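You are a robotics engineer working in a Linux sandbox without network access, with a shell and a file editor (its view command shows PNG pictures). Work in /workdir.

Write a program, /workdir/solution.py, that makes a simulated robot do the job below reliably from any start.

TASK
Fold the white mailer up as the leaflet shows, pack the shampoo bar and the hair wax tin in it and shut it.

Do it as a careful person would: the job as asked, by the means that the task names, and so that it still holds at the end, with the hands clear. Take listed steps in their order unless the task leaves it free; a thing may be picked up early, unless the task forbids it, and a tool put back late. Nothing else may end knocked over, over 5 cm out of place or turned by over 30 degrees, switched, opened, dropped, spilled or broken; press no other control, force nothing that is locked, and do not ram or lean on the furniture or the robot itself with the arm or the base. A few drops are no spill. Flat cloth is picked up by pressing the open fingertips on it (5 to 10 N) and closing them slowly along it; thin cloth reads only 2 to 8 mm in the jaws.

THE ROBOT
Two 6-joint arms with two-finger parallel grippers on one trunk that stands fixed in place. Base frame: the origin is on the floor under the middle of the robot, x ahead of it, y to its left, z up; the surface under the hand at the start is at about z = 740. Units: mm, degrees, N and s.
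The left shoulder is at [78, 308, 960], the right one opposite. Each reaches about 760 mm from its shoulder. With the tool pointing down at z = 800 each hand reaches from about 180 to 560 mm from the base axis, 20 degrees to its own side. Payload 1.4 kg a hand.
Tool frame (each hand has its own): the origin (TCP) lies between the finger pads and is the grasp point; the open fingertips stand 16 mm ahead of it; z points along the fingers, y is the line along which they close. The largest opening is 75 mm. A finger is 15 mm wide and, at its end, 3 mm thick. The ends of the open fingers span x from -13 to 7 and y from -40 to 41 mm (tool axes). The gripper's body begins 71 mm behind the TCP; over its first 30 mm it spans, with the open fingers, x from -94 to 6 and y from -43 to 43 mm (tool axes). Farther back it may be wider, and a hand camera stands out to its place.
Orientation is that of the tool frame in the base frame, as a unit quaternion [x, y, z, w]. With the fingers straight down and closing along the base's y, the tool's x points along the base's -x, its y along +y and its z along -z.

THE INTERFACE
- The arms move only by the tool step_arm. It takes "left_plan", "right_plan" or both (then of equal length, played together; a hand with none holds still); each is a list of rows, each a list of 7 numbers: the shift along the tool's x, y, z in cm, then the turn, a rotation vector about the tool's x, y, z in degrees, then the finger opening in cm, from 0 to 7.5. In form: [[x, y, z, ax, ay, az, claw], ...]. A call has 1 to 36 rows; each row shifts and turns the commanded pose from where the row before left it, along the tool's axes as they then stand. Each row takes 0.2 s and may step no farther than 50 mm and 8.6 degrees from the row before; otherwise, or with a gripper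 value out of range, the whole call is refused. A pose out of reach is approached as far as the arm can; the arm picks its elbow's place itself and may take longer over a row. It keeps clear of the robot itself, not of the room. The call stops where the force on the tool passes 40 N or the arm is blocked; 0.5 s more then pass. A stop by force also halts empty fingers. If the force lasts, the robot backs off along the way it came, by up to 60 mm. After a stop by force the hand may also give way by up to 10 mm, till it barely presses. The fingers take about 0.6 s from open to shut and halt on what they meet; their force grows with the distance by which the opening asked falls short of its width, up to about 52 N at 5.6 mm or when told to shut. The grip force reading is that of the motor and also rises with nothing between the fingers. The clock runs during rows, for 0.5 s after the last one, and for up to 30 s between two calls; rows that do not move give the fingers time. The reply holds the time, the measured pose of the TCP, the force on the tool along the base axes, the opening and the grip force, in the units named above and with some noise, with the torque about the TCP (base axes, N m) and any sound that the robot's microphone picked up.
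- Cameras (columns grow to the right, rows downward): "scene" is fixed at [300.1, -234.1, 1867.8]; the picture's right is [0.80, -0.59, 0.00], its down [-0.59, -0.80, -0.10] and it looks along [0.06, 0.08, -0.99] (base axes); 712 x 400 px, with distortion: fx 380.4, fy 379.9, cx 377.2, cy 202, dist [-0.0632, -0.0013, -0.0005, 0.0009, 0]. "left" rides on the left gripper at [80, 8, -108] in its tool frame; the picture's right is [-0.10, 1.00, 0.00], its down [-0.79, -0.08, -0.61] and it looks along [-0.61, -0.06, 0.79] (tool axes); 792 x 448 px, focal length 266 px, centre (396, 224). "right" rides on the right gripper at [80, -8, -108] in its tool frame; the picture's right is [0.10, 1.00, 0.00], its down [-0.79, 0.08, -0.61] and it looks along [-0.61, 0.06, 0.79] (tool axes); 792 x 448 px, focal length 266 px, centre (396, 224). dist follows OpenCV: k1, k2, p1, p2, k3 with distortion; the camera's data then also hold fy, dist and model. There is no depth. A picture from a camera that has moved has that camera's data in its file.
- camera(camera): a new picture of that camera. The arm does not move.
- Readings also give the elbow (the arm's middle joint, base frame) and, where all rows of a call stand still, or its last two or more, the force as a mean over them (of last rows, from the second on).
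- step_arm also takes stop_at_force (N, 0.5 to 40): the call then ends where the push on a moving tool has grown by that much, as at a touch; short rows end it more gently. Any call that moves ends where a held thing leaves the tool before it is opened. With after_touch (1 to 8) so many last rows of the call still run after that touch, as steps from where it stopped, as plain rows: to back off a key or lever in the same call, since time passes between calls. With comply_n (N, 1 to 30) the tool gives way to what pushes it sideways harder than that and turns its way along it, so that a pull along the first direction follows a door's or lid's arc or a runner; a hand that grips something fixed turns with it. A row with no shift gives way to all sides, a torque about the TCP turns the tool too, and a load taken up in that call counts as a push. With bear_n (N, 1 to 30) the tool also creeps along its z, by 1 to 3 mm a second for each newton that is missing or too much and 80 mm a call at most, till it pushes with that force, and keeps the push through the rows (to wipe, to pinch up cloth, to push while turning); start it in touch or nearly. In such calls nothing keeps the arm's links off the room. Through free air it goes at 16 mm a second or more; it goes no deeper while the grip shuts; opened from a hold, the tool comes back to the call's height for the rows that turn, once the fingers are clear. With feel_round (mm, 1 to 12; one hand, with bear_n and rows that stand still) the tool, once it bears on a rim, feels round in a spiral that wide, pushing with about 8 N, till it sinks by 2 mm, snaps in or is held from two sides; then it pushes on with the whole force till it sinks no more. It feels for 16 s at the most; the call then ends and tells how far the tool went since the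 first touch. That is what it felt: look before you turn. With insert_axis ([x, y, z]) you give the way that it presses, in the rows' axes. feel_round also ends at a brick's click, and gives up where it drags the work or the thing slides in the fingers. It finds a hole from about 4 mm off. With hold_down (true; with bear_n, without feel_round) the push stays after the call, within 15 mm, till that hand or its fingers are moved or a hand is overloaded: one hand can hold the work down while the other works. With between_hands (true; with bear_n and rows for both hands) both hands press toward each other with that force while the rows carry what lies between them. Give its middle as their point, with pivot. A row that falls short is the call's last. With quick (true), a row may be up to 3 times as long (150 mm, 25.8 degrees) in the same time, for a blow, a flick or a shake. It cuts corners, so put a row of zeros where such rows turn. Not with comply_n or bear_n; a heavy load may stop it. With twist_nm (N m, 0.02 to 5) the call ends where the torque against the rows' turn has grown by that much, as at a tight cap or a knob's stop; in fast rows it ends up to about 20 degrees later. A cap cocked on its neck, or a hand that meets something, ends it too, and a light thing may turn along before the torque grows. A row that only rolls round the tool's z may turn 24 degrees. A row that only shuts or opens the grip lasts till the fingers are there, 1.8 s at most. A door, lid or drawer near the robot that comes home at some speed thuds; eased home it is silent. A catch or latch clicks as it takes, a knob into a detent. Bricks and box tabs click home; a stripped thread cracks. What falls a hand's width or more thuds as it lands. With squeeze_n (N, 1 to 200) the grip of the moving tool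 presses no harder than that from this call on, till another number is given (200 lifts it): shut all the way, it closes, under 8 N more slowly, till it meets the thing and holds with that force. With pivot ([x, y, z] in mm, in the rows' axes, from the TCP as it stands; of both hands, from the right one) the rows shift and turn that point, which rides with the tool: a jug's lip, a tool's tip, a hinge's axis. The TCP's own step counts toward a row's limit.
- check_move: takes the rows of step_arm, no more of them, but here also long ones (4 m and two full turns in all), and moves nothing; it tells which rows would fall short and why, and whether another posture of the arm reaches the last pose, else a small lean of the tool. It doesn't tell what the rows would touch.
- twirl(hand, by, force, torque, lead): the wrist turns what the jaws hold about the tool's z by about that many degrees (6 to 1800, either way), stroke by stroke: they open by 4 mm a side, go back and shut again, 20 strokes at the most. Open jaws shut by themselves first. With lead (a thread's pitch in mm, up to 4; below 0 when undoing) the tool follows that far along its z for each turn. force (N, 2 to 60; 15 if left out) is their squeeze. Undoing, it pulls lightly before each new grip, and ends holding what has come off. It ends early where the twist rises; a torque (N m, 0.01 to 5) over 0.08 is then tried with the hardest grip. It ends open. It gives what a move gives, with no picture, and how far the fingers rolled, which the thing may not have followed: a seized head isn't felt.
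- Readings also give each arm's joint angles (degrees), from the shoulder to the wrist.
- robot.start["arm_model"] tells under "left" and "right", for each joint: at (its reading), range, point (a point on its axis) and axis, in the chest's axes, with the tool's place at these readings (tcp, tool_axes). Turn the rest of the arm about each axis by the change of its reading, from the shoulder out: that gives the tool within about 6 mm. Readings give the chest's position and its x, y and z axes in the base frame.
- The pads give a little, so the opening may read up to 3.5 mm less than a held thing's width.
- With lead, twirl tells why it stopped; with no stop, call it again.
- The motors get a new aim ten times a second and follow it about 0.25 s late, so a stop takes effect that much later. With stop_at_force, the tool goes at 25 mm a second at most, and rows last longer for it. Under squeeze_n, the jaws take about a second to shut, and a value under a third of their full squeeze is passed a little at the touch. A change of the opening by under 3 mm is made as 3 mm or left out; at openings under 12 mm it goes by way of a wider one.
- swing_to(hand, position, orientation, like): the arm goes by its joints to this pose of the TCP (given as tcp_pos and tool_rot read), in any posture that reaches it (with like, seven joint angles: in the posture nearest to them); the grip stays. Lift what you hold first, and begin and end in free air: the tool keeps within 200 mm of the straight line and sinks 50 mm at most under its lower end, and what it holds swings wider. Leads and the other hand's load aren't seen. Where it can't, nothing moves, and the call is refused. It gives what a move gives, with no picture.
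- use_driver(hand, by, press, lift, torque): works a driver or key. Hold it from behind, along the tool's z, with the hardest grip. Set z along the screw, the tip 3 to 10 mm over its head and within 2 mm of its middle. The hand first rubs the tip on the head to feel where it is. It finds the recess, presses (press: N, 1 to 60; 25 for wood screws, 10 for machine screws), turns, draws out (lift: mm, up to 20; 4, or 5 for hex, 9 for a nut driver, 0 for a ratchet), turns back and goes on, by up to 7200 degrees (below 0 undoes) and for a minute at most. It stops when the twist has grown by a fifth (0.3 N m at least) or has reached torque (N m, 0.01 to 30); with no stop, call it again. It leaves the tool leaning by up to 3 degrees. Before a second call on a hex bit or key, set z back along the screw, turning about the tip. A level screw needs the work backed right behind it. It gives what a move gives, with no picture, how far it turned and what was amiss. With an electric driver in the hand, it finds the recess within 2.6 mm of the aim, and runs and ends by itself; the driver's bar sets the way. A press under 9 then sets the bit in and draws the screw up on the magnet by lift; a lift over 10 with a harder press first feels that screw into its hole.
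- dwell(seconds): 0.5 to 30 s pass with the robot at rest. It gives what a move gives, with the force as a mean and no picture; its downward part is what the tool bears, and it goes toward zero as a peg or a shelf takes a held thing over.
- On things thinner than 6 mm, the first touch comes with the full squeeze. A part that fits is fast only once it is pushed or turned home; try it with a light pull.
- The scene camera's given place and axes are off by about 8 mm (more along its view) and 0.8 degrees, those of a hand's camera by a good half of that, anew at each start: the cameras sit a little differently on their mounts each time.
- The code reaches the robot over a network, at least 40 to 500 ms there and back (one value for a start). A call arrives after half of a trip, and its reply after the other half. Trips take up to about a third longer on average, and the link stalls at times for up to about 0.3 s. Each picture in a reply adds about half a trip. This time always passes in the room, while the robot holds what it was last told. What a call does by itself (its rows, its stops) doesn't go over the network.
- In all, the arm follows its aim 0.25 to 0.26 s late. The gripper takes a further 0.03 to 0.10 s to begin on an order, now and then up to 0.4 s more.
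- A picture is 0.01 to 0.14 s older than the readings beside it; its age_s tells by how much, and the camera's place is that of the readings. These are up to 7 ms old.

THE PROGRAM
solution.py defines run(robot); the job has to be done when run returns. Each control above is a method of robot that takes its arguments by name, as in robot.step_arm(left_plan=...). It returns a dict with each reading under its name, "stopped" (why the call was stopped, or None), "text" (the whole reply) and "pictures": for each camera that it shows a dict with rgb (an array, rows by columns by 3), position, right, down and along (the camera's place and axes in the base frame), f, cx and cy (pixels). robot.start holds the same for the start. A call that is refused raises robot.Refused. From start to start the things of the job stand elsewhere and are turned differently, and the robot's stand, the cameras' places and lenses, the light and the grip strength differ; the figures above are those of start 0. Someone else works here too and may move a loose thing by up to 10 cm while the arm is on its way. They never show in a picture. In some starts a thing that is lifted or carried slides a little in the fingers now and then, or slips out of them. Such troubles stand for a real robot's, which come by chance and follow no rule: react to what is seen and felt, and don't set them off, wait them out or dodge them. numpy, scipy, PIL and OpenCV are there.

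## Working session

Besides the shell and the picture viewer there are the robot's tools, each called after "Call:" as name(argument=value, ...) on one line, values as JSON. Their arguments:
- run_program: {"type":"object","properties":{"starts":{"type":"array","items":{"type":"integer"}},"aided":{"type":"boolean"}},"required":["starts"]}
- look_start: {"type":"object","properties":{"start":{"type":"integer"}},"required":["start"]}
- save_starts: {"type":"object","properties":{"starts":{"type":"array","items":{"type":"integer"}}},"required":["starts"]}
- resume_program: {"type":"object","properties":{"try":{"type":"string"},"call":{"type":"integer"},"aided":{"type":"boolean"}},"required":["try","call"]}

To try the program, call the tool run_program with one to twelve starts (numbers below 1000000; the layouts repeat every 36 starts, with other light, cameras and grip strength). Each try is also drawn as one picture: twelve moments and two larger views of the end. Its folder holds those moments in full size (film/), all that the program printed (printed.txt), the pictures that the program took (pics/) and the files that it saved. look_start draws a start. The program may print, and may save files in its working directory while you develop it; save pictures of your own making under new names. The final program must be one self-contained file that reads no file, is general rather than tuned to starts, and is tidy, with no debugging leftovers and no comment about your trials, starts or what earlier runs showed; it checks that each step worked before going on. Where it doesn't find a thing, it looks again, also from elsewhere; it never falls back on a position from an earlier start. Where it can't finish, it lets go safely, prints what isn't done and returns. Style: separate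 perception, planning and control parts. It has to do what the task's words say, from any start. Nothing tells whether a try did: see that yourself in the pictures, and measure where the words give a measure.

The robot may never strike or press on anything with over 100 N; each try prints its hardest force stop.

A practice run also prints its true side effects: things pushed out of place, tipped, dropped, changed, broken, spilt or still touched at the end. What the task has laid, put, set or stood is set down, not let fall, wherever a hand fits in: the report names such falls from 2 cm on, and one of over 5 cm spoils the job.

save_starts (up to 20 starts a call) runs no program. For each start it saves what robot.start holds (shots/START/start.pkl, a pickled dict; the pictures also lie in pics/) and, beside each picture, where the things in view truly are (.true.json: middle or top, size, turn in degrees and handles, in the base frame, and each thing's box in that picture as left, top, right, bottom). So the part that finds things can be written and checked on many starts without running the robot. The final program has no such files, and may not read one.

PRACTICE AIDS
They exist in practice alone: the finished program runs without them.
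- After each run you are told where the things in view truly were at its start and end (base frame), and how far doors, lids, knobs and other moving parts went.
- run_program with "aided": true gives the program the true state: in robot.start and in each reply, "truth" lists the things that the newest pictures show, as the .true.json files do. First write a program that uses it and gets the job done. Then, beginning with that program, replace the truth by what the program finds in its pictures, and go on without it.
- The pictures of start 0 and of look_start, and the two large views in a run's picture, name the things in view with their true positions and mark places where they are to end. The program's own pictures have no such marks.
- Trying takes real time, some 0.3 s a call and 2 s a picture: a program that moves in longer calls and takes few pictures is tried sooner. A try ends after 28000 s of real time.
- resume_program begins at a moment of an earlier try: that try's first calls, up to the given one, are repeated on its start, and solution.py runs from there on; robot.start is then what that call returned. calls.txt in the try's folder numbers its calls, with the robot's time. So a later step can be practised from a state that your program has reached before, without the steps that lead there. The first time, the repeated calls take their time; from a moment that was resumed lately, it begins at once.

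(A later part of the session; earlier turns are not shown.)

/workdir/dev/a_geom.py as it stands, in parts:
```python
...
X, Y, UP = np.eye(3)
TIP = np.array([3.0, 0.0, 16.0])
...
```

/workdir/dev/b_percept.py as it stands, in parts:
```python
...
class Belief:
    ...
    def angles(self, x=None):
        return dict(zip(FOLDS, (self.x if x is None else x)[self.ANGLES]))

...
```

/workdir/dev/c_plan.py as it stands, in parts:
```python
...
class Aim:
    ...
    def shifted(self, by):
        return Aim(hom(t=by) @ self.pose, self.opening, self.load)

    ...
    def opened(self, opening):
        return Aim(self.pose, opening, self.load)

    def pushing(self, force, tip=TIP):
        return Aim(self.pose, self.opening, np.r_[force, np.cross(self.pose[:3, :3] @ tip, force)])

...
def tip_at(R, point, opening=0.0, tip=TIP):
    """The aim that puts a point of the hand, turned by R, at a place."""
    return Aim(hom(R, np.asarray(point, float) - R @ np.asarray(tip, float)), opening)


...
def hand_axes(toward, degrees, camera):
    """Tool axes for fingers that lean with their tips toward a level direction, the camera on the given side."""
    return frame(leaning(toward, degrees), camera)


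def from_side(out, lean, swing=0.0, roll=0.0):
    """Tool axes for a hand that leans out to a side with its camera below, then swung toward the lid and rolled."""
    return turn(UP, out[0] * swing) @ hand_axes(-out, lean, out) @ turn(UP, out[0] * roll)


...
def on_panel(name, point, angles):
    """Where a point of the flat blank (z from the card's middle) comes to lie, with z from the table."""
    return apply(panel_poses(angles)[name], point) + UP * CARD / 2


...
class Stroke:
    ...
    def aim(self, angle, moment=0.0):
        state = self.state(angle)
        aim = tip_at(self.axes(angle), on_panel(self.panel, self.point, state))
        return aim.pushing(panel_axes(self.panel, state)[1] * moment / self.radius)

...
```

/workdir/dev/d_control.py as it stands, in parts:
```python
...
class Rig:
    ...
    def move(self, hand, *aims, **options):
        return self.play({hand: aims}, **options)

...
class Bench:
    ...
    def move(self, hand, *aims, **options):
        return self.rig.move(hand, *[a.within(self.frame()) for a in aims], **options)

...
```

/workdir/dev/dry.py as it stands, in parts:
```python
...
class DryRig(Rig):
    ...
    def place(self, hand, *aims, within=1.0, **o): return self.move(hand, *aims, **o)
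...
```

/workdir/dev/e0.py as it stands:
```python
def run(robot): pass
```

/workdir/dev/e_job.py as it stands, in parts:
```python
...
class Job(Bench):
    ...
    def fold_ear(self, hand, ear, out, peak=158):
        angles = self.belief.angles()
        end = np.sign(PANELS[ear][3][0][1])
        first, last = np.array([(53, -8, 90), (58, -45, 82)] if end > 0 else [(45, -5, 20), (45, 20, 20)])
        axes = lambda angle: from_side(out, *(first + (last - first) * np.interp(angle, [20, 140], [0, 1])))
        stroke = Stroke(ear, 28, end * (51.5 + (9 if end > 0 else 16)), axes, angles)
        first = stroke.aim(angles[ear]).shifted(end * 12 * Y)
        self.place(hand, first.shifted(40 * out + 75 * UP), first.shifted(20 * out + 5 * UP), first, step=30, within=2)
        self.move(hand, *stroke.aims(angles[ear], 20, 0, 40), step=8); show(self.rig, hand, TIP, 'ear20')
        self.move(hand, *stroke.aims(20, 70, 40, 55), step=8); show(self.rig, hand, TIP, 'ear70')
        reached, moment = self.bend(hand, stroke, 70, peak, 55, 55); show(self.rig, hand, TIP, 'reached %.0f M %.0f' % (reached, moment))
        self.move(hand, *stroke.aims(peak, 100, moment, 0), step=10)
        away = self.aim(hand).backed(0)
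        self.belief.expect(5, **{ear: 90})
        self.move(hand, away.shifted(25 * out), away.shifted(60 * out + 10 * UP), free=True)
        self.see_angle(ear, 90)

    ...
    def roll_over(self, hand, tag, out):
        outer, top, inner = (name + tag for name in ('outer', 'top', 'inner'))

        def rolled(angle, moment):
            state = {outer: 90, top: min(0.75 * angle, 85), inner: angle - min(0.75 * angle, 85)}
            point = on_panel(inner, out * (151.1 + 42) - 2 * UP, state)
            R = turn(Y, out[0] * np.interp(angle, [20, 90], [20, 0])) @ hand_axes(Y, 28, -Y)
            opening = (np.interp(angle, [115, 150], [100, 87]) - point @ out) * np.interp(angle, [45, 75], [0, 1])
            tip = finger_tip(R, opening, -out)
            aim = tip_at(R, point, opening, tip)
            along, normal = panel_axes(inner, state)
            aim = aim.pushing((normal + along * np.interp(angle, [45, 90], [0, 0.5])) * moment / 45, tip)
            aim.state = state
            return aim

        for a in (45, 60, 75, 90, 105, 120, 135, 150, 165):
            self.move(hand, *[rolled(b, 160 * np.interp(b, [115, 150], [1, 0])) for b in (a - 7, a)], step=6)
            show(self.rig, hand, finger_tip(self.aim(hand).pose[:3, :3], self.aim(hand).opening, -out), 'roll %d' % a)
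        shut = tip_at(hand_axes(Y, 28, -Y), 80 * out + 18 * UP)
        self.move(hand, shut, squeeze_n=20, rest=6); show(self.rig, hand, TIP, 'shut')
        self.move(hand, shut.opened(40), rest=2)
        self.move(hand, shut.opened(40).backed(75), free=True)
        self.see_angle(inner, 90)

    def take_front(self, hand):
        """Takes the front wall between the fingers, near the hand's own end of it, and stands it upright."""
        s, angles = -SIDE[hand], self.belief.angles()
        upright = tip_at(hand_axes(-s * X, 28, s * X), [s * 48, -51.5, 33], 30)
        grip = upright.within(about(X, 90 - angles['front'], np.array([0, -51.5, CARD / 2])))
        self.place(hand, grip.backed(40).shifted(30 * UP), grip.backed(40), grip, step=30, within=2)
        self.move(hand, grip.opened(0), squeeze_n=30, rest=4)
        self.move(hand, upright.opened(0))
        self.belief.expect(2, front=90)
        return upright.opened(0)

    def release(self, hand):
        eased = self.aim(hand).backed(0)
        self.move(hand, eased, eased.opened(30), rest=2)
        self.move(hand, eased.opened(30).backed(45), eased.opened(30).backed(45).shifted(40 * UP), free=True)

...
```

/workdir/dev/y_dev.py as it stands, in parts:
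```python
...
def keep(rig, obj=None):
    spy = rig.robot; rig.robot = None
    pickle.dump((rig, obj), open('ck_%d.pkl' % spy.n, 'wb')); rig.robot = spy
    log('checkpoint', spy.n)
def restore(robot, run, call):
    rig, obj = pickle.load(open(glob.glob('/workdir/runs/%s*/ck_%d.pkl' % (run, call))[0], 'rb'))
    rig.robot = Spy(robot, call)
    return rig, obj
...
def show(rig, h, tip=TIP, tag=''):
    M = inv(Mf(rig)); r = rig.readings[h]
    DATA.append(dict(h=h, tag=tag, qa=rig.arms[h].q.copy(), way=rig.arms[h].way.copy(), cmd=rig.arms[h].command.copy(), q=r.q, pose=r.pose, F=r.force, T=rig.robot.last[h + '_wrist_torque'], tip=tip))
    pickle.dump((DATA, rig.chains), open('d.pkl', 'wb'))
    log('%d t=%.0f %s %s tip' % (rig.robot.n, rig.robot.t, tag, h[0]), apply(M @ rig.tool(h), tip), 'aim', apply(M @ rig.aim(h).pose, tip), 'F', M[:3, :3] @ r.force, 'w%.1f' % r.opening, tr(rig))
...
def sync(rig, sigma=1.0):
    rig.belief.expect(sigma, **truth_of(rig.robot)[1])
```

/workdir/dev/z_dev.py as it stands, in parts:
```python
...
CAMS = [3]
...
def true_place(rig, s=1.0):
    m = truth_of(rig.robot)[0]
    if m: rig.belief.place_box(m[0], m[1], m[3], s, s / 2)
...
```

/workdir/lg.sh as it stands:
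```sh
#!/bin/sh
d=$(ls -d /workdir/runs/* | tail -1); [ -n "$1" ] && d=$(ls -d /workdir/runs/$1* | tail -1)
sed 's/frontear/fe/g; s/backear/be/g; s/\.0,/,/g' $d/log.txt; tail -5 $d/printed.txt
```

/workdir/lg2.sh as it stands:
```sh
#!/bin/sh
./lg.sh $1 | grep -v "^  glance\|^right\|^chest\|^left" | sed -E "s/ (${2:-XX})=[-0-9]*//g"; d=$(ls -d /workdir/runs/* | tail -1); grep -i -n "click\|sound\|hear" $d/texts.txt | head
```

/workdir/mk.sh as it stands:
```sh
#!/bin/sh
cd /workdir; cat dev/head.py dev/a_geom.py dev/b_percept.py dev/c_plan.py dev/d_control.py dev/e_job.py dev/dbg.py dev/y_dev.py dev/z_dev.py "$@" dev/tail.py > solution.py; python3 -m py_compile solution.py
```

```bash
cd /workdir && cat dev/dry.py dev/srch.py tmp/d2.py tmp/s1.py dev/e7.py dev/e8.py dev/mo.py tmp/wr.py dev/tail.py dev/head.py
```

```text
"""Kinematic dry run: prints the smallest joint margin and gaps for every play."""
import sys, pickle; sys.path.insert(0, '/workdir')
import solution as S
from solution import *
def seg(P, a, b):
    d = b - a; u = np.clip((P - a) @ d / (d @ d), 0, 1)
    return np.linalg.norm(P - a - u[:, None] * d, axis=1)
def rod_points(rods): return [(a + np.linspace(0, 1, 12)[:, None] * (b - a), r) for a, b, r in rods]
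_G2 = {n: np.vstack([g[::5], EDGE_AT[EDGE_PANEL == NAMES.index(n)]]) for n, g in S._G.items()}
def all_gaps(rig, T, q, w, M, angles, hands):
    out = {}
    PP = panel_poses(angles); pts = {n: apply(M, apply(PP[n], _G2[n]) + [0, 0, 1.5]) for n in NAMES}
    rods = {h: rig.chains[h].rods(q[h]) for h in HANDS}
    cloud = {h: apply(T[h], hand_model(h, w[h])[0][::6]) for h in HANDS}
    for h in hands:
        c = h[0] + ':'
        for n, P in pts.items():
            if np.linalg.norm(P - apply(T[h], [-20, 0, -80]), axis=1).min() < 150:
                d, a, i = hand_dist(h, T[h], w[h], P); out[c + a + '-' + n] = d - 1.5
            out[c + 'rod-' + n] = min((seg(P, a, b) - r).min() for a, b, r in rods[h]) - 1.5
        part = hand_model(h, w[h])[1][::6]
        out[c + 'body-table'] = cloud[h][part >= 10, 2].min() - TABLE
        box = lambda P: np.linalg.norm(np.maximum(0, np.c_[P[:, 0] - 175, 795 - P[:, 2], P[:, 2] - 925]), axis=1).min()
        out[c + 'beam'] = min([box(cloud[h])] + [box(P) - r for P, r in rod_points(rods[h])]) - 5
    if np.linalg.norm(T['left'][:3, 3] - T['right'][:3, 3]) < 420:
        d, a, i = hand_dist('left', T['left'], w['left'], cloud['right']); out['HANDS ' + a + '-' + PARTS[hand_model('right', w['right'])[1][::6][i]]] = d - 10
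        out['RODS'] = min([(seg(cloud[o], a, b) - r).min() for h, o in (HANDS, HANDS[::-1]) for a, b, r in rods[h]] + [(seg(P, a, b) - r - r2).min() for a, b, r in rods['left'] for P, r2 in rod_points(rods['right'])]) - 10
    return out
_aim = Stroke.aim
def aim2(self, angle, moment=0.0):
    a = _aim(self, angle, moment); a.state = self.state(angle); return a
Stroke.aim = aim2
_within = Aim.within
def within2(self, T):
    a = _within(self, T)
    if hasattr(self, 'state'): a.state = self.state
    return a
Aim.within = within2
class Fake:
    n = 0; t = 0
    def __init__(s, start): s.start = start; s.truth = []
    def dwell(s, **k): pass
class DryRig(Rig):
    limit = 6; quiet = False
    def tool(self, h):
        return self.arms[h].aim.pose if self.arms[h].aim else Rig.tool(self, h)
    def place(self, hand, *aims, within=1.0, **o): return self.move(hand, *aims, **o)
    def play(self, paths, step=20, swing=6, **o):
        import inspect
        names = [f.function for f in inspect.stack()[1:7] if f.function not in ('move', 'place', 'play')]
        line = [f.lineno for f in inspect.stack()[1:7] if f.function not in ('move', 'place', 'play')][0]
        M = Mf(self); worst = {}; mar = (999,)
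        for k, goals in enumerate(zip(*paths.values())):
            begin = {h: self.arms[h].aim for h in paths}
            n = max(1, int(max(max(apart(begin[h].pose, g.pose)[0] / 20, apart(begin[h].pose, g.pose)[1] / 10) for h, g in zip(paths, goals))))
            for i in range(n):
                st = self.belief.angles()
                for h, g in zip(paths, goals):
                    a = begin[h].toward(g, (i + 1) / n); c = self.chains[h]
                    q, short = c.solve(a.pose, self.arms[h].q); self.arms[h].q = q; self.arms[h].aim = a
                    qc = q + c.jacobian(q).T @ a.load / Arm.STIFFNESS
                    m = np.degrees(np.minimum(qc - c.limits[:, 0], c.limits[:, 1] - qc)); mar = min(mar, (m.min() - short, h[0], int(m.argmin()) + 1, k))
                    if hasattr(g, 'state'):
                        s0 = getattr(begin[h], 'state', g.state)
                        st.update({p: s0.get(p, v) + (v - s0.get(p, v)) * (i + 1) / n for p, v in g.state.items()})
                        if i == n - 1: a.state = g.state
                if not self.quiet:
                    G = all_gaps(self, {h: self.arms[h].aim.pose for h in HANDS}, {h: self.arms[h].q for h in HANDS}, {h: self.arms[h].aim.opening for h in HANDS}, M, st, HANDS if any(hasattr(g, 'state') for g in goals) else paths)
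                    for key, d in G.items():
                        if d < self.limit and d < worst.get(key, (99,))[0]: worst[key] = (d, k)
        self.worst_margin = min(getattr(self, 'worst_margin', (999,)), (*mar, names[0] + ':%d' % line))
        if not self.quiet:
            txt = ' '.join('%s %.0f@%d' % (key, *v) for key, v in sorted(worst.items(), key=lambda kv: kv[1]) if not ('f0' in key and v[0] > -3.5))
            if txt or mar[0] < 15: print('%-22s' % ('/'.join(names[:2][::-1]) + ':%d' % line), 'margin %.0f %s j%d@%d |' % mar, txt)
        return True
def make(x, y, yaw, start=26, **angles):
    rig = DryRig(Fake(pickle.load(open('/workdir/shots/%d/start.pkl' % start, 'rb'))))
    rig.belief.place_box(x, y, yaw, 1, 1); rig.belief.expect(1, **angles)
    job = Job(rig); rig.quiet = True; job.park(*HANDS); rig.quiet = False
    return job
S.show = lambda *a, **k: None
S.log = lambda *a, **k: None
def see(self, panel, expected):
    self.belief.expect(1, **{panel: expected}); return expected
Job.see_angle = see; Job.checkpoint = lambda self: None
Job.glance = lambda self, *a, **k: None
"""Fast clearance and joint margin of poses, for choosing orientations."""
import sys, pickle, itertools; sys.path.insert(0, '/workdir')
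import solution as S
from solution import *
START = pickle.load(open('/workdir/shots/26/start.pkl', 'rb'))
CH = {h: Chain(START, h) for h in HANDS}
_P = {n: (lambda g: g[inside(PANELS[n][3], g)])(np.mgrid[-214:215:7., -113:267:7.].reshape(2, -1).T) for n in NAMES}
_P = {n: np.vstack([np.c_[g, np.zeros(len(g))], EDGE_AT[EDGE_PANEL == i]]) for i, (n, g) in enumerate(_P.items())}
LAB = np.concatenate([[i] * len(_P[n]) for i, n in enumerate(NAMES)])
def cloud(angles):
    PP = panel_poses(angles); return np.vstack([apply(PP[n], _P[n]) for n in NAMES]) + [0, 0, 1.5]
_E = {}
def planes(h, w):
    k = (h, round(w / 2))
    if k not in _E:
        H = hand_hulls(h, w)
        _E[k] = ([np.unique(np.round(ConvexHull(p).equations, 4), axis=0) for p in H], np.vstack([hull_points(p, 9)[0] for p in H]), np.vstack(H[10:]))
    return _E[k]
def dist(h, T, w, P):
    Yp = apply(inv(T), P); D = np.array([(Yp @ E[:, :3].T + E[:, 3]).max(1) for E in planes(h, w)[0]])
    return D.min(0), D.argmin(0)
def seg(P, a, b):
    d = b - a; u = np.clip((P - a) @ d / (d @ d), 0, 1)
    return np.linalg.norm(P - a - u[:, None] * d, axis=1)
def ik(h, T, q=None):
    c = CH[h]; best = None
    for q0 in ([q] if q is not None else []) + [rest_posture(c, T)]:
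        q1, short = c.solve(T, q0, 60)
        m = np.degrees(np.minimum(q1 - c.limits[:, 0], c.limits[:, 1] - q1))
        if best is None or m.min() - short > best[1]: best = (q1, m.min() - short, int(m.argmin()) + 1)
        if short < 1: break
    return best
def judge(h, aim, P, M, q=None, touch=None, tip=TIP, near=22, other=None):
    """Returns {what: gap}, q. touch: panels that the finger's end may touch."""
    T, w = aim.pose, aim.opening; out = {}
    q, m, j = ik(h, M @ T, q); out['j%d' % j] = m - 5
    if m < -5: return out, q
    t = apply(T, tip); r = np.linalg.norm(P - t, axis=1); k = r < 260
    own = np.isin(LAB, [NAMES.index(n) for n in touch or []])
    k &= ~(own & (r < near))
    d, part = dist(h, T, w, P[k]); d = d - 1.5 + 7 * own[k] * (part < 10)
    i = d.argmin(); out['%s-%s' % (PARTS[part[i]], NAMES[LAB[k][i]])] = d[i]
    rods = [(apply(inv(M), a), apply(inv(M), b), r) for a, b, r in CH[h].rods(q)]
    out['rod-box'] = min((seg(P, a, b) - r).min() for a, b, r in rods)
    C = apply(T, planes(h, w)[1]); far = np.linalg.norm(C - t, axis=1) > 45
    out['table'] = min(C[far, 2].min(), min(min(a[2], b[2]) - r for a, b, r in rods))
    B = apply(M, C); bm = lambda B: np.linalg.norm(np.maximum(0, np.c_[B[:, 0] - 175, 795 - B[:, 2], B[:, 2] - 925]), axis=1).min()
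    out['beam'] = min([bm(B)] + [bm(apply(M, a + np.linspace(0, 1, 8)[:, None] * (b - a))) - r for a, b, r in rods]) - 5
    if other:
        oh, oa, orods = other
        out['hands'] = dist(oh, oa.pose, oa.opening, C)[0].min() - 8
        OC = apply(oa.pose, planes(oh, oa.opening)[1])
        out['rods'] = min([(seg(C, a, b) - r).min() for a, b, r in orods] + [(seg(OC, a, b) - r).min() for a, b, r in rods] + [(seg(a + np.linspace(0, 1, 8)[:, None] * (b - a), c, d) - r - r2).min() for a, b, r in rods for c, d, r2 in orods]) - 8
    return out, q
def fixed(h, aim, M):
    q = ik(h, M @ aim.pose)[0]
    return h, aim, [(apply(inv(M), a), apply(inv(M), b), r) for a, b, r in CH[h].rods(q)]
def az(a): return np.array([np.cos(np.radians(a)), np.sin(np.radians(a)), 0])
def orient(shank, lean, roll):
    """shank: azimuth to which the body leans; roll 0 = camera down, 180 = camera up."""
    return hand_axes(-az(shank), lean, az(shank)) @ turn(UP, roll)
def worst(outs):
    return min(((v, k, i) for i, o in enumerate(outs) for k, v in o.items()))
exec(open('/workdir/dev/dry.py').read())
job = make(410,0,-90,back=83,lid=6,front=85,backearL=-8,backearR=-8,frontearL=-8,frontearR=-8)
job.rig.robot.last={'text':''}
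job.fold_side('right')
exec(open('/workdir/dev/srch.py').read())
M = level_pose(412,0,-90)
hold = fixed('left', tip_at(hand_axes(X,28,-X), [-48,-51.5,33]), M)
for ear,end,base in (('backearR',1,dict(back=78,lid=6,front=90,frontearR=-8)),('frontearR',-1,dict(back=78,lid=6,front=90,backearR=90))):
  for r in (28,36):
    e=160
    st = Stroke(ear,r,end*(51.5+9),None,base); P = cloud(st.state(e)); p = on_panel(ear, st.point, st.state(e)); res=[]
    for sh,ln,rl in itertools.product((-45,-30,-20,-10,0,10,20),(25,35,45,55,60),range(-60,181,20)):
        o,q = judge('right', tip_at(orient(sh,ln,rl),p), P, M, touch=[ear], other=hold); o={k:v for k,v in o.items() if k!='f0-floor'}
        res.append((worst([o])[:2],sh,ln,rl))
    res.sort(reverse=True); print(ear,r, ' '.join('(%d,%d,%d):%.0f %s'%(*r[1:],*r[0]) for r in res[:10]))
def run(robot):
    rig, _ = restore(robot, '039', 146); CAMS[0] = 2
    job = Job(rig); sync(rig); true_place(rig)
    job.fold_side('right')
    job.park(*HANDS); job.see_angle('front', 85)
    keep(rig)
def run(robot):
    rig, _ = restore(robot, '039', 174)
    job = Job(rig); sync(rig); true_place(rig); hand='right'; out=X
    for lo, lf, P, n in ((14, 12, 4, 3), (7, 12, 4, 3), (7, 0, 4, 3), (7, 0, 6, 3), (7, 0, 4, 1), (2, 0, 4, 3), (20, 0, 4, 3), (7, 6, 6, 3), (7, 12, 6, 3), (7, 0, 3, 3)):
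        R = turn(Y, lo) @ hand_axes(Y, lf, -Y)
        tip = finger_tip(R, 70, out)
        at = tip_at(R, [209.8, -30, 0], 70, tip)
        job.place(hand, at.shifted(20 * out + 20 * UP), at.shifted(7 * out + 10 * UP))
        job.move(hand, at.shifted(6 * out + UP), at.shifted(6 * out).pushing(-3 * UP, tip), at.pushing(-2 * out - 3 * UP, tip), at.pushing(-P * out - 2 * UP, tip), step=3)
        path = []
        for u in np.linspace(0, 1, n + 1)[1:]:
            state = dict(outerR=6 * u, topR=3 * u, innerR=3 * u)
            place = on_panel('innerR', [209.8, -30, -1.5], state)
            path.append(tip_at(turn(Y, -0.7 * 12 * u) @ R, place, 70, tip).pushing(-P * out + 0.7 * u * UP, tip))
        job.move(hand, *path, step=30); show(rig, hand, tip, str((lo, lf, P, n)))
        job.move(hand, at.shifted(6 * UP), at.shifted(20 * out + 15 * UP), step=10)
import sys,glob,cv2,numpy as np,os
run=sorted(glob.glob('/workdir/runs/%s*'%(sys.argv[1] if '_' in sys.argv[1] else '%03d_'%int(sys.argv[1]))))[0]
sel=sys.argv[2:]; cols=2; raw=False
if sel and sel[0]=='raw': raw=True; sel=sel[1:]
if sel and sel[0].startswith('c'): cols=int(sel[0][1:]); sel=sel[1:]
fs=sorted(glob.glob(run+'/o_*.jpg')); num=lambda f:int(os.path.basename(f)[2:-4].split('_')[0])
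if sel and ':' in sel[0]:
    a,b=sel[0].split(':'); fs=[f for f in fs if int(a or 0)<=num(f)<=int(b or 9999)]
elif sel: fs=[f for s in sel for f in fs if num(f)==int(s)]
ims=[]
for f in fs:
    i=cv2.imread(f)
    if raw:
        import pickle; sys.path.insert(0,'/workdir')
        g=glob.glob(run+'/pics/%03d_*.png'%num(f))
        if g:
            i=cv2.imread(g[0]); i=i if 'scene' in g[0] else i[::-1,::-1].copy()
    i=cv2.resize(i,(792,448)); cv2.putText(i,str(num(f)),(5,25),0,0.8,(0,0,255),2); ims.append(i)
while len(ims)%cols: ims.append(np.zeros_like(ims[0]))
im=np.vstack([np.hstack(ims[i:i+cols]) for i in range(0,len(ims),cols)])
s=min(1,1584/im.shape[1]); im=cv2.resize(im,None,fx=s,fy=s,interpolation=cv2.INTER_AREA)
cv2.imwrite('/workdir/tmp/a.png',im); print([num(f) for f in fs])
import sys,pickle,glob; sys.path.insert(0,'/workdir')
from solution import *
def load(run,n):
    d,B,t=pickle.load(open(glob.glob('/workdir/runs/%s*/v_%03d.pkl'%(run,n))[0],'rb'))
    v=View.__new__(View); v.__dict__.update(d); v.rgb=v.rgb.astype('float32'); v.blue=np.ascontiguousarray(v.rgb[...,2]); return v,B,t
if __name__=='__main__' or True:
  ims=[]
  for run,n in [('032',131),('030',97),('030',98),('032',138)]:
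    v,B,t=load(run,n); s=2
    img=draw(B,v,s,flip=False); Tc=inv(B.camera(v))
    for h,r in v.readings.items():
        if h==v.name: continue
        T,P,A=B.chains[h].links(r.q); D=B.tool(h,r.pose,r.q)@inv(T)
        for i in range(2,6):
            p=apply(Tc@D,[P[i]-50*A[i],P[i],P[i]+50*A[i]]); 
            if (p[:,2]<20).any(): continue
            u=(v.pixels(p)*s).astype(int); cv2.line(img,tuple(u[0].tolist()),tuple(u[2].tolist()),(0,255,0),1); cv2.circle(img,tuple(u[1].tolist()),3,(0,255,0),-1); cv2.putText(img,str(i+1),tuple(u[2].tolist()),0,0.7,(0,255,0),2)
        if n==131: print(h,apply(inv(T),P),A@T[:3,:3],np.degrees(r.q))
    ims.append(cv2.convertScaleAbs(img,alpha=1.3))
  tile(ims)
import sys as _s, types as _t
_m = _t.ModuleType('prog'); _m.__dict__.update(globals()); _s.modules['prog'] = _m
__name__ = 'prog'
```

```bash
cd /workdir && python3 - <<'E'
p='dev/e_job.py'; s=open(p).read()
s=s.replace("""        first = stroke.aim(angles[ear]).shifted(end * 12 * Y)
        self.place(hand, first.shifted(40 * out + 75 * UP), first.shifted(20 * out + 5 * UP), first, step=30, within=2)""","""        ready = stroke.aim(angles[ear]).shifted(end * 12 * Y)
        self.place(hand, ready.shifted(40 * out + 75 * UP), ready.shifted(20 * out + 5 * UP), ready, step=30, within=2)""")
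open(p,'w').write(s)
E
./mk.sh dev/e0.py; python3 tmp/d2.py; ./mk.sh dev/e7.py
```

```text
fold_side/take_front:1151 margin 60 l j3@0 | l:f1-front -5@0
fold_side/fold_ear:1082 margin 26 r j4@0 | r:f1-backearR 1@2
fold_side/fold_ear:1083 margin 36 r j5@3 | r:f0-backearR -4@0 r:f1-backearR -1@3
fold_side/fold_ear:1082 margin 39 r j5@0 | r:f1-frontearR -2@2
fold_side/fold_ear:1083 margin 45 r j3@0 | r:f1-frontearR -5@2
fold_side/fold_ear:1084 margin 43 r j5@6 | r:f0-frontearR -4@0
fold_ear/bend:929      margin 42 r j5@7 | r:body-wingR 6@3 r:rod-wingR 6@9
fold_side/fold_ear:1086 margin 42 r j5@0 | r:body-wingR 6@7 r:rod-wingR 6@1
fold_side/nudge_back:1098 margin 27 r j4@0 | r:f1-wingR 5@3
fold_side/roll_side:1109 margin 36 l j4@2 | l:f1-front -6@0 l:rod-tuck -5@2
fold_side/roll_side:1112 margin 53 l j3@2 | l:f1-front -6@1
fold_side/roll_side:1115 margin 32 r j5@1 | l:f1-front -6@0
fold_side/roll_side:1115 margin 32 r j5@0 | l:f1-front -6@0
fold_side/roll_side:1115 margin 38 r j5@0 | l:f1-front -6@0
fold_side/roll_side:1115 margin 47 r j5@0 | l:f1-front -6@0
fold_side/roll_side:1115 margin 49 r j3@2 | l:f1-front -6@0
fold_side/roll_side:1115 margin 49 r j3@0 | l:f1-front -6@0
roll_side/roll_over:1136 margin 65 r j3@0 | HANDS f3-f4 0@1
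roll_side/roll_over:1136 margin 65 r j3@1 | HANDS f4-f4 0@0 HANDS f3-f4 1@1
roll_side/roll_over:1136 margin 64 r j3@1 | HANDS f3-f4 5@0
roll_side/roll_over:1136 margin 63 r j3@1 | r:f1-topR 2@1
roll_side/roll_over:1136 margin 62 r j3@1 | r:f1-topR 2@1 r:f1-outerR 2@0
```

Call:
resume_program(try="039_start26", call=146, aided=true)

```text
start 26: the program ran to its end; ended at 359 s after 60 calls; force stops 0; side effects: none; picture: runs/046_start26/film.png
truly, at the start (base frame, mm): white mailer middle [343.0, -45.0, 741.0], turned -167.0 degrees; shampoo bar middle [443.0, 338.0, 750.0], turned 104.0 degrees; white mailer inside top [344.0, -49.0, 743.0], turned -167.0 degrees; hair wax tin middle [366.0, -389.0, 749.0], turned 51.0 degrees; white mailer front wall middle [325.0, 35.0, 741.0], turned to 0.0 degrees (shut 90.0, open 0.0); white mailer left front ear middle [425.0, 56.0, 741.0], turned to -0.0 degrees (shut 90.0, open 0.0); white mailer right front ear middle [225.0, 12.0, 741.0], turned to -0.0 degrees (shut 90.0, open 0.0); white mailer lid middle [378.0, -203.0, 741.0], turned to -0.0 degrees (shut 90.0, open 0.0); white mailer right lid wing middle [286.0, -224.0, 741.0], turned to 0.0 degrees (shut 90.0, open 0.0); white mailer tuck flap middle [395.0, -278.0, 741.0], turned to -0.0 degrees (shut 90.0, open 0.0); white mailer back wall middle [361.0, -125.0, 741.0], turned to -0.0 degrees (shut 90.0, open 0.0); white mailer right back ear middle [260.0, -146.0, 741.0], turned to 0.0 degrees (shut 90.0, open 0.0); white mailer left outer wall middle [454.0, -20.0, 741.0], turned to -0.0 degrees (shut 90.0, open 0.0); white mailer right outer wall middle [232.0, -69.0, 741.0], turned to -0.0 degrees (shut 90.0, open 0.0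); white mailer left lid wing middle [470.0, -183.0, 741.0], turned to 0.0 degrees (shut 90.0, open 0.0); white mailer left wall top middle [487.0, -13.0, 741.0], turned to -0.0 degrees (shut 90.0, open 0.0)
truly, at the end (base frame, mm): white mailer middle [415.0, 1.0, 741.0], turned -90.0 degrees; shampoo bar middle [443.0, 338.0, 750.0], turned 104.0 degrees; white mailer inside top [419.0, 1.0, 743.0], turned -90.0 degrees; hair wax tin middle [366.0, -389.0, 749.0], turned 51.0 degrees; white mailer left inner wall middle [414.0, 181.0, 743.0], turned to -0.0 degrees (shut 90.0, open 0.0); white mailer right wall top middle [415.0, -125.0, 789.0], turned to 42.0 degrees (shut 90.0, open 0.0); white mailer left wall top middle [414.0, 148.0, 742.0], turned to 0.0 degrees (shut 90.0, open 0.0); white mailer right inner wall middle [415.0, -101.0, 810.0], turned to 56.1 degrees (shut 90.0, open 0.0); white mailer left front ear middle [357.0, 103.0, 770.0], turned to -8.9 degrees (shut 90.0, open 0.0); white mailer left lid wing middle [479.0, 95.0, 851.0], turned to -0.0 degrees (shut 90.0, open 0.0); white mailer right outer wall middle [415.0, -104.0, 764.0], turned to 46.4 degrees (shut 90.0, open 0.0); white mailer right lid wing middle [480.0, -93.0, 852.0], turned to 1.3 degrees (shut 90.0, open 0.0); white mailer left outer wall middle [414.0, 115.0, 742.0], turned to 0.7 degrees (shut 90.0, open 0.0); white mailer right front ear middle [384.0, -80.0, 772.0], turned to 88.1 degrees (shut 90.0, open 0.0); white mailer left back ear middle [474.0, 103.0, 770.0], turned to -8.0 degrees (shut 90.0, open 0.0); white mailer right back ear middle [450.0, -81.0, 774.0], turned to 84.9 degrees (shut 90.0, open 0.0)
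truly, parts that move: white mailer front wall turns from 90 (shut) to 0 (open) degrees: 0 at the start, 0 to 90.8 on the way, 85.2 at the end; white mailer left front ear turns from 90 (shut) to 0 (open) degrees: -0 at the start, -8.9 to -0 on the way, -8.9 at the end; white mailer right front ear turns from 90 (shut) to 0 (open) degrees: -0 at the start, -8.9 to 169.8 on the way, 88.1 at the end; white mailer lid turns from 90 (shut) to 0 (open) degrees: -0 at the start, -0 to 6.8 on the way, 6.8 at the end; white mailer right lid wing turns from 90 (shut) to 0 (open) degrees: 0 at the start, 0 to 1.3 on the way, 1.3 at the end; white mailer tuck flap turns from 90 (shut) to 0 (open) degrees: -0 at the start, -0 to 0.1 on the way, 0.1 at the end; white mailer back wall turns from 90 (shut) to 0 (open) degrees: -0 at the start, -0 to 84.9 on the way, 80 at the end; white mailer right back ear turns from 90 (shut) to 0 (open) degrees: 0 at the start, -8 to 164.1 on the way, 84.9 at the end
```

```bash
cd /workdir && ./lg2.sh "" "feL|beL|lid"
```

```text
150 t=257 pinched l tip [-46.5 -50.4  32.1] aim [-48.  -51.5  33. ] F [-0.  -4.3  1.1] w2.7 T[414, -3, 742, -91, 0] front=89 back=81 feR=-9
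151 t=260 pressed l tip [-49.5 -51.   30.1] aim [-48.  -51.5  33. ] F [-0.4 -3.4 17.1] w2.7 T[414, -2, 742, -91, 0] front=90 back=81 feR=-9
checkpoint 152
154 t=266 ear20 r tip [106.2  47.9  13.7] aim [107.3  46.3  11.5] F [ 0.9  7.4 -4.8] w0.0 T[414, -3, 742, -91, 1] beR=17 front=91 feR=-9 back=83
155 t=268 ear70 r tip [91.5 28.7 15.2] aim [92.4 28.  14.5] F [2.9 3.4 0.5] w0.0 T[414, -3, 742, -91, 0] beR=67 front=90 feR=-9 back=83
156 t=271 reached 162 M 55 r tip [55.6 42.5 15. ] aim [55.2 39.9 12.5] F [ 2.4 -3.1  2.2] w0.0 T[414, -2, 741, -91, 0] beR=164 front=90 back=65 feR=-9
  see 160 beR 84.8 T[414, -2, 742, -91, 0] front=90 beR=85 feR=-9 back=65
163 t=283 ear20 r tip [105.1 -48.4  17.4] aim [107.3 -44.8  17.5] F [ 0.3 -9.3  1.8] w0.0 T[414, -2, 742, -91, 0] feR=39 front=90 beR=85 back=65
164 t=286 ear70 r tip [ 89.3 -21.9  19. ] aim [ 92.4 -26.3  17.6] F [ 2.4 -5.8  3.4] w0.0 T[414, -2, 742, -91, 0] feR=84 front=90 beR=85 back=65
165 t=289 reached 171 M 55 r tip [ 52.4 -43.9  18.2] aim [ 55.2 -38.3  17.6] F [ 0.6  3.5 -2.5] w0.0 T[414, -2, 742, -91, 0] feR=170 front=90 beR=85 back=65
  see 169 feR 88.1 T[415, -2, 742, -91, 0] front=90 feR=88 beR=85 back=65
170 t=301 nudged r tip [106.7  69.7 110.8] aim [105.   70.  113.7] F [-0.3 -5.7  0.6] w0.0 T[415, -2, 742, -91, 0] wingR=1 front=90 beR=85 back=85 feR=88
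  see 173 back 84.9 T[415, -2, 742, -91, 0] front=90 wingR=1 back=85 feR=88 beR=85
checkpoint 173
174 t=308 tipped l tip [-47.6 -38.1  68.2] aim [-48.9 -37.7  69.9] F [-1.6 -8.6 -0.4] w2.7 T[417, -3, 761, -91, 21] front=86 wingR=1 back=79 beR=85 feR=88
178 t=315 under r tip [195.5 -20.3   1.8] aim [193.2 -22.    1.5] F [ 2.8  3.3 -1.2] w0.0 T[417, -2, 761, -91, 21] front=86 back=79 feR=88 beR=85
179 t=319 down l tip [-51.9 -59.3  30.5] aim [-48.9 -56.7  32.7] F [ 0.2  3.1 16.3] w2.7 T[415, 0, 742, -90, 0] innerR=2 front=86 topR=2 outerR=5 back=79 feR=88 beR=85
181 t=321 o15 r tip [191.  -21.   29.3] aim [190.2 -22.   27.1] F [ 2.7  5.4 -5.5] w0.0 T[415, 0, 742, -90, 0] innerR=7 front=86 topR=7 outerR=12 back=79 feR=88 beR=85
182 t=322 o25 r tip [182.8 -19.9  47.9] aim [184.2 -22.   45.3] F [ 2.9  5.1 -3.6] w0.0 T[415, 0, 742, -90, 0] innerR=8 front=86 topR=9 outerR=20 feR=88 back=79 beR=85 wingR=1
183 t=324 o40 r tip [167.7 -18.8  73.7] aim [169.4 -22.   69.9] F [ 2.2  5.3 -1.7] w0.0 T[415, 0, 742, -90, 0] innerR=8 front=86 topR=9 outerR=34 feR=88 beR=85 wingR=1 back=79
184 t=326 o60 r tip [137.7 -18.8  99. ] aim [140.8 -22.   95.3] F [ 1.3  6.9 -1.7] w0.0 T[415, 0, 742, -90, 0] innerR=7 front=86 topR=8 outerR=55 wingR=1 feR=88 beR=85 back=79
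185 t=328 o80 r tip [101.5 -18.7 114.6] aim [105.3 -22.  109.3] F [-0.1  1.4 -4.3] w0.0 T[415, 0, 742, -90, 0] innerR=7 front=85 topR=8 wingR=1 feR=88 outerR=76 beR=86 back=79
186 t=329 o95 r tip [ 72.8 -21.1 113.4] aim [ 76.6 -22.  111.3] F [ 1.9 -0.9  1.9] w0.0 T[415, 0, 742, -90, 0] innerR=7 front=85 topR=8 wingR=1 feR=90 outerR=90 beR=90 back=79
187 t=330 upright l tip [-51.5 -53.6  30.1] aim [-48.9 -54.5  33. ] F [-0.3 -3.9 14.9] w2.7 T[415, 0, 742, -90, 0] innerR=7 front=89 topR=8 wingR=1 feR=90 outerR=90 beR=90 back=79
checkpoint 187
188 t=332 roll 45 r tip [49.5 -7.9 95. ] aim [51.1  0.  99.4] F [ 3.  -0.   1.4] w0.0 T[415, 0, 742, -90, 0] innerR=13 topR=37 front=89 outerR=90 feR=90 wingR=1 beR=90 back=79
189 t=334 roll 60 r tip [34.9 -7.1 88.4] aim [43.   0.  90.1] F [-0.3  2.4  1.1] w28.9 T[415, 0, 742, -90, 0] innerR=13 topR=53 front=89 outerR=90 feR=90 beR=90 wingR=1 back=79
190 t=336 roll 75 r tip [25.1 -5.3 80.3] aim [37.5  0.  79.2] F [ 1.8 -1.3  2.4] w62.7 T[415, 0, 741, -90, 0] innerR=18 topR=60 front=89 outerR=90 feR=90 beR=90 wingR=1 back=79
191 t=337 roll 90 r tip [26.9 -5.9 63.9] aim [34.9  0.  67.2] F [ 0.9 -1.5  1.8] w65.7 T[415, 0, 742, -90, 0] innerR=16 topR=82 outerR=85 feR=89 front=89 beR=88 wingR=1 back=79
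192 t=338 roll 105 r tip [30.  -5.3 50.9] aim [35.4  0.  55. ] F [-1.1  0.3  3.2] w65.7 T[415, 0, 742, -90, 0] innerR=35 topR=77 outerR=86 feR=89 front=89 beR=89 wingR=1 back=79
193 t=340 roll 120 r tip [37.2 -5.2 38.5] aim [39.1  0.  43.9] F [-2.5  2.6  1.3] w59.3 T[415, 0, 741, -90, 0] innerR=55 topR=73 outerR=87 feR=89 beR=89 front=89 back=79 wingR=1
194 t=341 roll 135 r tip [44.5 -3.9 32.2] aim [45.3  0.  34.9] F [ 0.7 -3.1  2.7] w47.5 T[415, 0, 741, -90, 0] innerR=62 topR=76 outerR=88 feR=89 beR=89 front=89 back=80 wingR=1
195 t=342 roll 150 r tip [52.  -1.2 30.7] aim [53.7  0.  27.8] F [-1.3  0.9  0.5] w33.1 T[415, 0, 742, -90, 0] innerR=72 outerR=90 topR=75 feR=89 beR=92 front=89 back=80 wingR=1
196 t=343 roll 165 r tip [61.3  0.6 25.8] aim [63.6  0.  23.1] F [ 5.  -4.5  3.2] w22.8 T[416, 0, 741, -90, 0] innerR=88 outerR=90 topR=74 feR=90 beR=92 front=89 back=80 wingR=1
197 t=345 shut r tip [79.4  1.6 23. ] aim [80.  0. 18.] F [ 3.2 -3.6  5.3] w8.7 T[416, 0, 741, -90, 0] innerR=111 outerR=90 feR=90 topR=69 beR=90 front=89 outerL=1 back=80 wingR=1
  see 201 innerR 56.2 T[416, 0, 742, -90, 0] innerR=56 front=89 feR=88 topR=42 outerR=51 outerL=1 beR=85 wingR=1 back=80
  see 206 front 85.0 T[415, 1, 741, -90, 0] topR=42 innerR=56 outerR=46 wingR=1 outerL=1 feR=88 beR=85
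checkpoint 206
```

```bash
cd /workdir && python3 - <<'E'
p='dev/e_job.py'; s=open(p).read()
old=s[s.index("        shut = tip_at(hand_axes(Y, 28, -Y), 80 * out + 18 * UP)"):s.index("    def take_front")]
new='''        shut = tip_at(hand_axes(Y, 28, -Y), 80 * out + 22 * UP)
        self.move(hand, shut, squeeze_n=7, rest=6); show(self.rig, hand, TIP, 'shut')
        self.checkpoint()
        for f in (6, 12, 18, 24):
            self.move(hand, shut.pushing(-f * UP)); show(self.rig, hand, TIP, 'down %d' % f)
        self.move(hand, shut.pushing(-24 * UP), squeeze_n=25, rest=4); show(self.rig, hand, TIP, 'hard')
        self.move(hand, shut)
        self.move(hand, shut.opened(40), rest=2); show(self.rig, hand, TIP, 'open')
        self.see_angle(inner, 90)

'''
s=s.replace(old,new)
open(p,'w').write(s)
E
cat > dev/e7.py <<'E'
def run(robot):
    rig, _ = restore(robot, '046', 187); CAMS[0] = 2
    job = Job(rig); sync(rig); true_place(rig)
    job.roll_over('right', 'R', X)
    keep(rig)
E
./mk.sh dev/e7.py
```

```text
(no output)
```

Call:
resume_program(try="046_start26", call=187, aided=true)

```text
start 26: the program ran to its end; ended at 359 s after 19 calls; force stops 0; side effects: order box front is still touched; order box right inner is still touched; picture: runs/047_start26/film.png
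truly, at the start (base frame, mm): white mailer middle [343.0, -45.0, 741.0], turned -167.0 degrees; shampoo bar middle [443.0, 338.0, 750.0], turned 104.0 degrees; white mailer inside top [344.0, -49.0, 743.0], turned -167.0 degrees; hair wax tin middle [366.0, -389.0, 749.0], turned 51.0 degrees; white mailer front wall middle [325.0, 35.0, 741.0], turned to 0.0 degrees (shut 90.0, open 0.0); white mailer left front ear middle [425.0, 56.0, 741.0], turned to -0.0 degrees (shut 90.0, open 0.0); white mailer right front ear middle [225.0, 12.0, 741.0], turned to -0.0 degrees (shut 90.0, open 0.0); white mailer lid middle [378.0, -203.0, 741.0], turned to -0.0 degrees (shut 90.0, open 0.0); white mailer right lid wing middle [286.0, -224.0, 741.0], turned to 0.0 degrees (shut 90.0, open 0.0); white mailer tuck flap middle [395.0, -278.0, 741.0], turned to -0.0 degrees (shut 90.0, open 0.0); white mailer back wall middle [361.0, -125.0, 741.0], turned to -0.0 degrees (shut 90.0, open 0.0); white mailer right back ear middle [260.0, -146.0, 741.0], turned to 0.0 degrees (shut 90.0, open 0.0); white mailer left outer wall middle [454.0, -20.0, 741.0], turned to -0.0 degrees (shut 90.0, open 0.0); white mailer right outer wall middle [232.0, -69.0, 741.0], turned to -0.0 degrees (shut 90.0, open 0.0); white mailer left lid wing middle [470.0, -183.0, 741.0], turned to 0.0 degrees (shut 90.0, open 0.0); white mailer left wall top middle [487.0, -13.0, 741.0], turned to -0.0 degrees (shut 90.0, open 0.0)
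truly, at the end (base frame, mm): white mailer middle [415.0, 0.0, 742.0], turned -90.0 degrees; shampoo bar middle [443.0, 338.0, 750.0], turned 104.0 degrees; white mailer inside top [419.0, 0.0, 743.0], turned -90.0 degrees; hair wax tin middle [366.0, -389.0, 749.0], turned 51.0 degrees; white mailer right outer wall middle [415.0, -84.0, 772.0], turned to 88.8 degrees (shut 90.0, open 0.0); white mailer right inner wall middle [415.0, -69.0, 777.0], turned to 97.1 degrees (shut 90.0, open 0.0); white mailer right front ear middle [385.0, -80.0, 771.0], turned to 89.4 degrees (shut 90.0, open 0.0); white mailer right wall top middle [415.0, -82.0, 804.0], turned to 65.4 degrees (shut 90.0, open 0.0); white mailer right back ear middle [448.0, -81.0, 774.0], turned to 89.2 degrees (shut 90.0, open 0.0); white mailer left front ear middle [360.0, 102.0, 771.0], turned to -8.9 degrees (shut 90.0, open 0.0); white mailer front wall middle [363.0, 0.0, 772.0], turned to 89.1 degrees (shut 90.0, open 0.0); white mailer left outer wall middle [416.0, 114.0, 742.0], turned to 0.9 degrees (shut 90.0, open 0.0); white mailer back wall middle [471.0, -1.0, 772.0], turned to 81.4 degrees (shut 90.0, open 0.0); white mailer right lid wing middle [476.0, -95.0, 852.0], turned to 1.3 degrees (shut 90.0, open 0.0); white mailer left back ear middle [475.0, 101.0, 770.0], turned to -8.0 degrees (shut 90.0, open 0.0); white mailer lid middle [477.0, -1.0, 852.0], turned to 6.8 degrees (shut 90.0, open 0.0)
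truly, parts that move: white mailer front wall turns from 90 (shut) to 0 (open) degrees: 0 at the start, 0 to 90.8 on the way, 89.1 at the end; white mailer left front ear turns from 90 (shut) to 0 (open) degrees: -0 at the start, -8.9 to -0 on the way, -8.9 at the end; white mailer right front ear turns from 90 (shut) to 0 (open) degrees: -0 at the start, -8.9 to 169.8 on the way, 89.4 at the end; white mailer lid turns from 90 (shut) to 0 (open) degrees: -0 at the start, -0 to 6.8 on the way, 6.8 at the end; white mailer right lid wing turns from 90 (shut) to 0 (open) degrees: 0 at the start, 0 to 1.3 on the way, 1.3 at the end; white mailer tuck flap turns from 90 (shut) to 0 (open) degrees: -0 at the start, -0 to 0.1 on the way, 0.1 at the end; white mailer back wall turns from 90 (shut) to 0 (open) degrees: -0 at the start, -0 to 84.9 on the way, 81.4 at the end; white mailer right back ear turns from 90 (shut) to 0 (open) degrees: 0 at the start, -8 to 164.1 on the way, 89.2 at the end
```

```bash
cd /workdir && ./lg2.sh "" "feL|beL|lid"
```

```text
188 t=332 roll 45 r tip [49.3 -8.  94.9] aim [51.1  0.  99.4] F [ 1.4 -0.7  0.5] w0.0 T[415, 0, 742, -90, 0] innerR=13 topR=37 front=89 outerR=90 feR=90 wingR=1 beR=90 back=79
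189 t=334 roll 60 r tip [35.  -7.2 87.5] aim [43.   0.  90.1] F [ 5.3 -4.7  1.2] w28.9 T[415, 0, 741, -90, 0] innerR=13 topR=54 front=89 outerR=90 feR=90 beR=90 wingR=1 back=79
190 t=336 roll 75 r tip [26.  -6.2 79.4] aim [37.5  0.  79.2] F [0. 0. 4.] w63.1 T[415, 0, 741, -90, 0] innerR=19 topR=60 front=89 outerR=90 feR=90 beR=90 wingR=1 back=79
191 t=337 roll 90 r tip [26.6 -6.5 64.7] aim [34.9  0.  67.2] F [ 2.1 -1.7  1.7] w65.7 T[415, 0, 742, -90, 0] innerR=17 topR=79 outerR=87 feR=89 front=89 beR=89 wingR=1 back=79
192 t=339 roll 105 r tip [30.8 -5.8 50.2] aim [35.4  0.  55. ] F [-1.9  0.1  2. ] w66.1 T[415, 0, 741, -90, 0] innerR=32 topR=80 outerR=87 feR=89 front=89 beR=89 wingR=1 back=79
193 t=340 roll 120 r tip [37.7 -5.8 39.4] aim [39.1  0.  43.9] F [-2.   0.3  2.9] w59.3 T[415, 0, 742, -90, 0] innerR=48 topR=78 outerR=88 feR=89 beR=89 front=89 back=79 wingR=1
194 t=341 roll 135 r tip [44.8 -3.1 33.3] aim [45.3  0.  34.9] F [-0.8 -0.5  1.8] w47.5 T[415, 0, 741, -90, 0] innerR=60 topR=77 outerR=88 feR=89 beR=89 front=89 back=80 wingR=1
195 t=342 roll 150 r tip [53.   0.2 29.7] aim [53.7  0.  27.8] F [ 3.7 -6.1  3.5] w32.7 T[415, 0, 741, -90, 0] innerR=73 outerR=89 topR=75 feR=89 beR=92 front=89 back=80 wingR=1
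196 t=343 roll 165 r tip [61.9  1.7 26.2] aim [63.6  0.  23.1] F [-2.2  2.2  1.6] w22.8 T[416, 0, 741, -90, 0] innerR=88 outerR=90 topR=74 feR=90 beR=93 front=89 back=80 wingR=1
197 t=345 shut r tip [79.9  2.8 25.1] aim [80.  0. 22.] F [-0.8  1.4  1.1] w9.1 T[416, 0, 741, -90, 0] innerR=111 outerR=90 topR=69 feR=90 beR=90 front=89 outerL=1 wingR=1 back=80
checkpoint 197
198 t=347 down 6 r tip [79.2  1.6 24. ] aim [80.  0. 22.] F [-2.6  2.4  4.8] w9.1 T[416, 0, 741, -90, 0] innerR=111 outerR=90 topR=69 feR=90 beR=90 front=89 outerL=1 wingR=1 back=80
199 t=348 down 12 r tip [79.  -0.8 22.3] aim [80.  0. 22.] F [-2.4  1.3  9.4] w9.1 T[416, 0, 741, -90, 0] innerR=111 outerR=90 topR=69 feR=90 beR=90 front=89 outerL=1 wingR=1 back=81
200 t=350 down 18 r tip [78.4 -4.8 14.8] aim [80.  0. 22.] F [-0.5  0.1 11.4] w9.5 T[416, 0, 741, -90, 0] outerR=90 innerR=111 feR=90 topR=69 beR=90 front=89 outerL=1 back=81 wingR=1
201 t=352 down 24 r tip [ 79.4 -11.6   2.6] aim [80.  0. 22.] F [-4.3  3.8 10.8] w9.1 T[415, 0, 741, -90, 0] outerR=90 innerR=109 feR=90 topR=71 beR=90 front=89 outerL=1 back=81 wingR=1
202 t=353 hard r tip [ 79.2 -11.2   2.8] aim [80.  0. 22.] F [-3.3  3.9 11.9] w8.7 T[415, 0, 741, -90, 0] outerR=90 innerR=109 feR=90 topR=71 beR=90 front=89 outerL=1 back=81 wingR=1
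204 t=359 open r tip [78.9 -2.  15.2] aim [80.  0. 22.] F [-1.9  1.8 -4.1] w39.5 T[415, 0, 742, -90, 0] outerR=89 innerR=97 feR=89 topR=66 beR=89 front=89 outerL=1 back=81 wingR=1
  see 206 innerR 97.1 T[415, 0, 742, -90, 0] outerR=89 innerR=97 feR=89 topR=65 beR=89 front=89 outerL=1 back=81 wingR=1
checkpoint 206
```

```bash
cd /workdir && cat > dev/e7.py <<'E'
def run(robot):
    rig, _ = restore(robot, '047', 197); CAMS[0] = 2
    job = Job(rig); sync(rig); true_place(rig)
    hand, holder, out = 'right', 'left', X
    shut = job.aim(hand)
    job.release(holder); show(rig, holder, TIP, 'released')
    job.move(holder, tip_at(hand_axes(X, 40, -X), [-20, 0, 60], 75), free=True); job.glance(holder)
    job.move(holder, tip_at(hand_axes(X, 40, -X), [-120, 0, 130], 0), free=True)
    job.move(hand, shut.opened(14), rest=2); show(rig, hand, TIP, 'open14')
    angles = rig.belief.angles()
    R = from_side(-out, 53, 0, 90)
    at = lambda back: tip_at(R, on_panel('wingL', -105 * out + 165 * Y - 5 * UP, {**angles, 'back': back}))
    first = at(angles['back'] - 8)
    job.move(holder, at(100).shifted(-70 * out), first.shifted(-60 * out), first, step=20)
    for b in (94, 100):
        job.move(holder, at(b), step=10); show(rig, holder, TIP, 'nudged')
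    job.move(hand, shut, squeeze_n=7, rest=6); show(rig, hand, TIP, 'shut')
    keep(rig)
    for f in (8, 16):
        job.move(hand, shut.pushing(-f * UP)); show(rig, hand, TIP, 'down %d' % f)
    job.glance(holder, hand)
    keep(rig)
E
./mk.sh dev/e7.py
```

```text
(no output)
```

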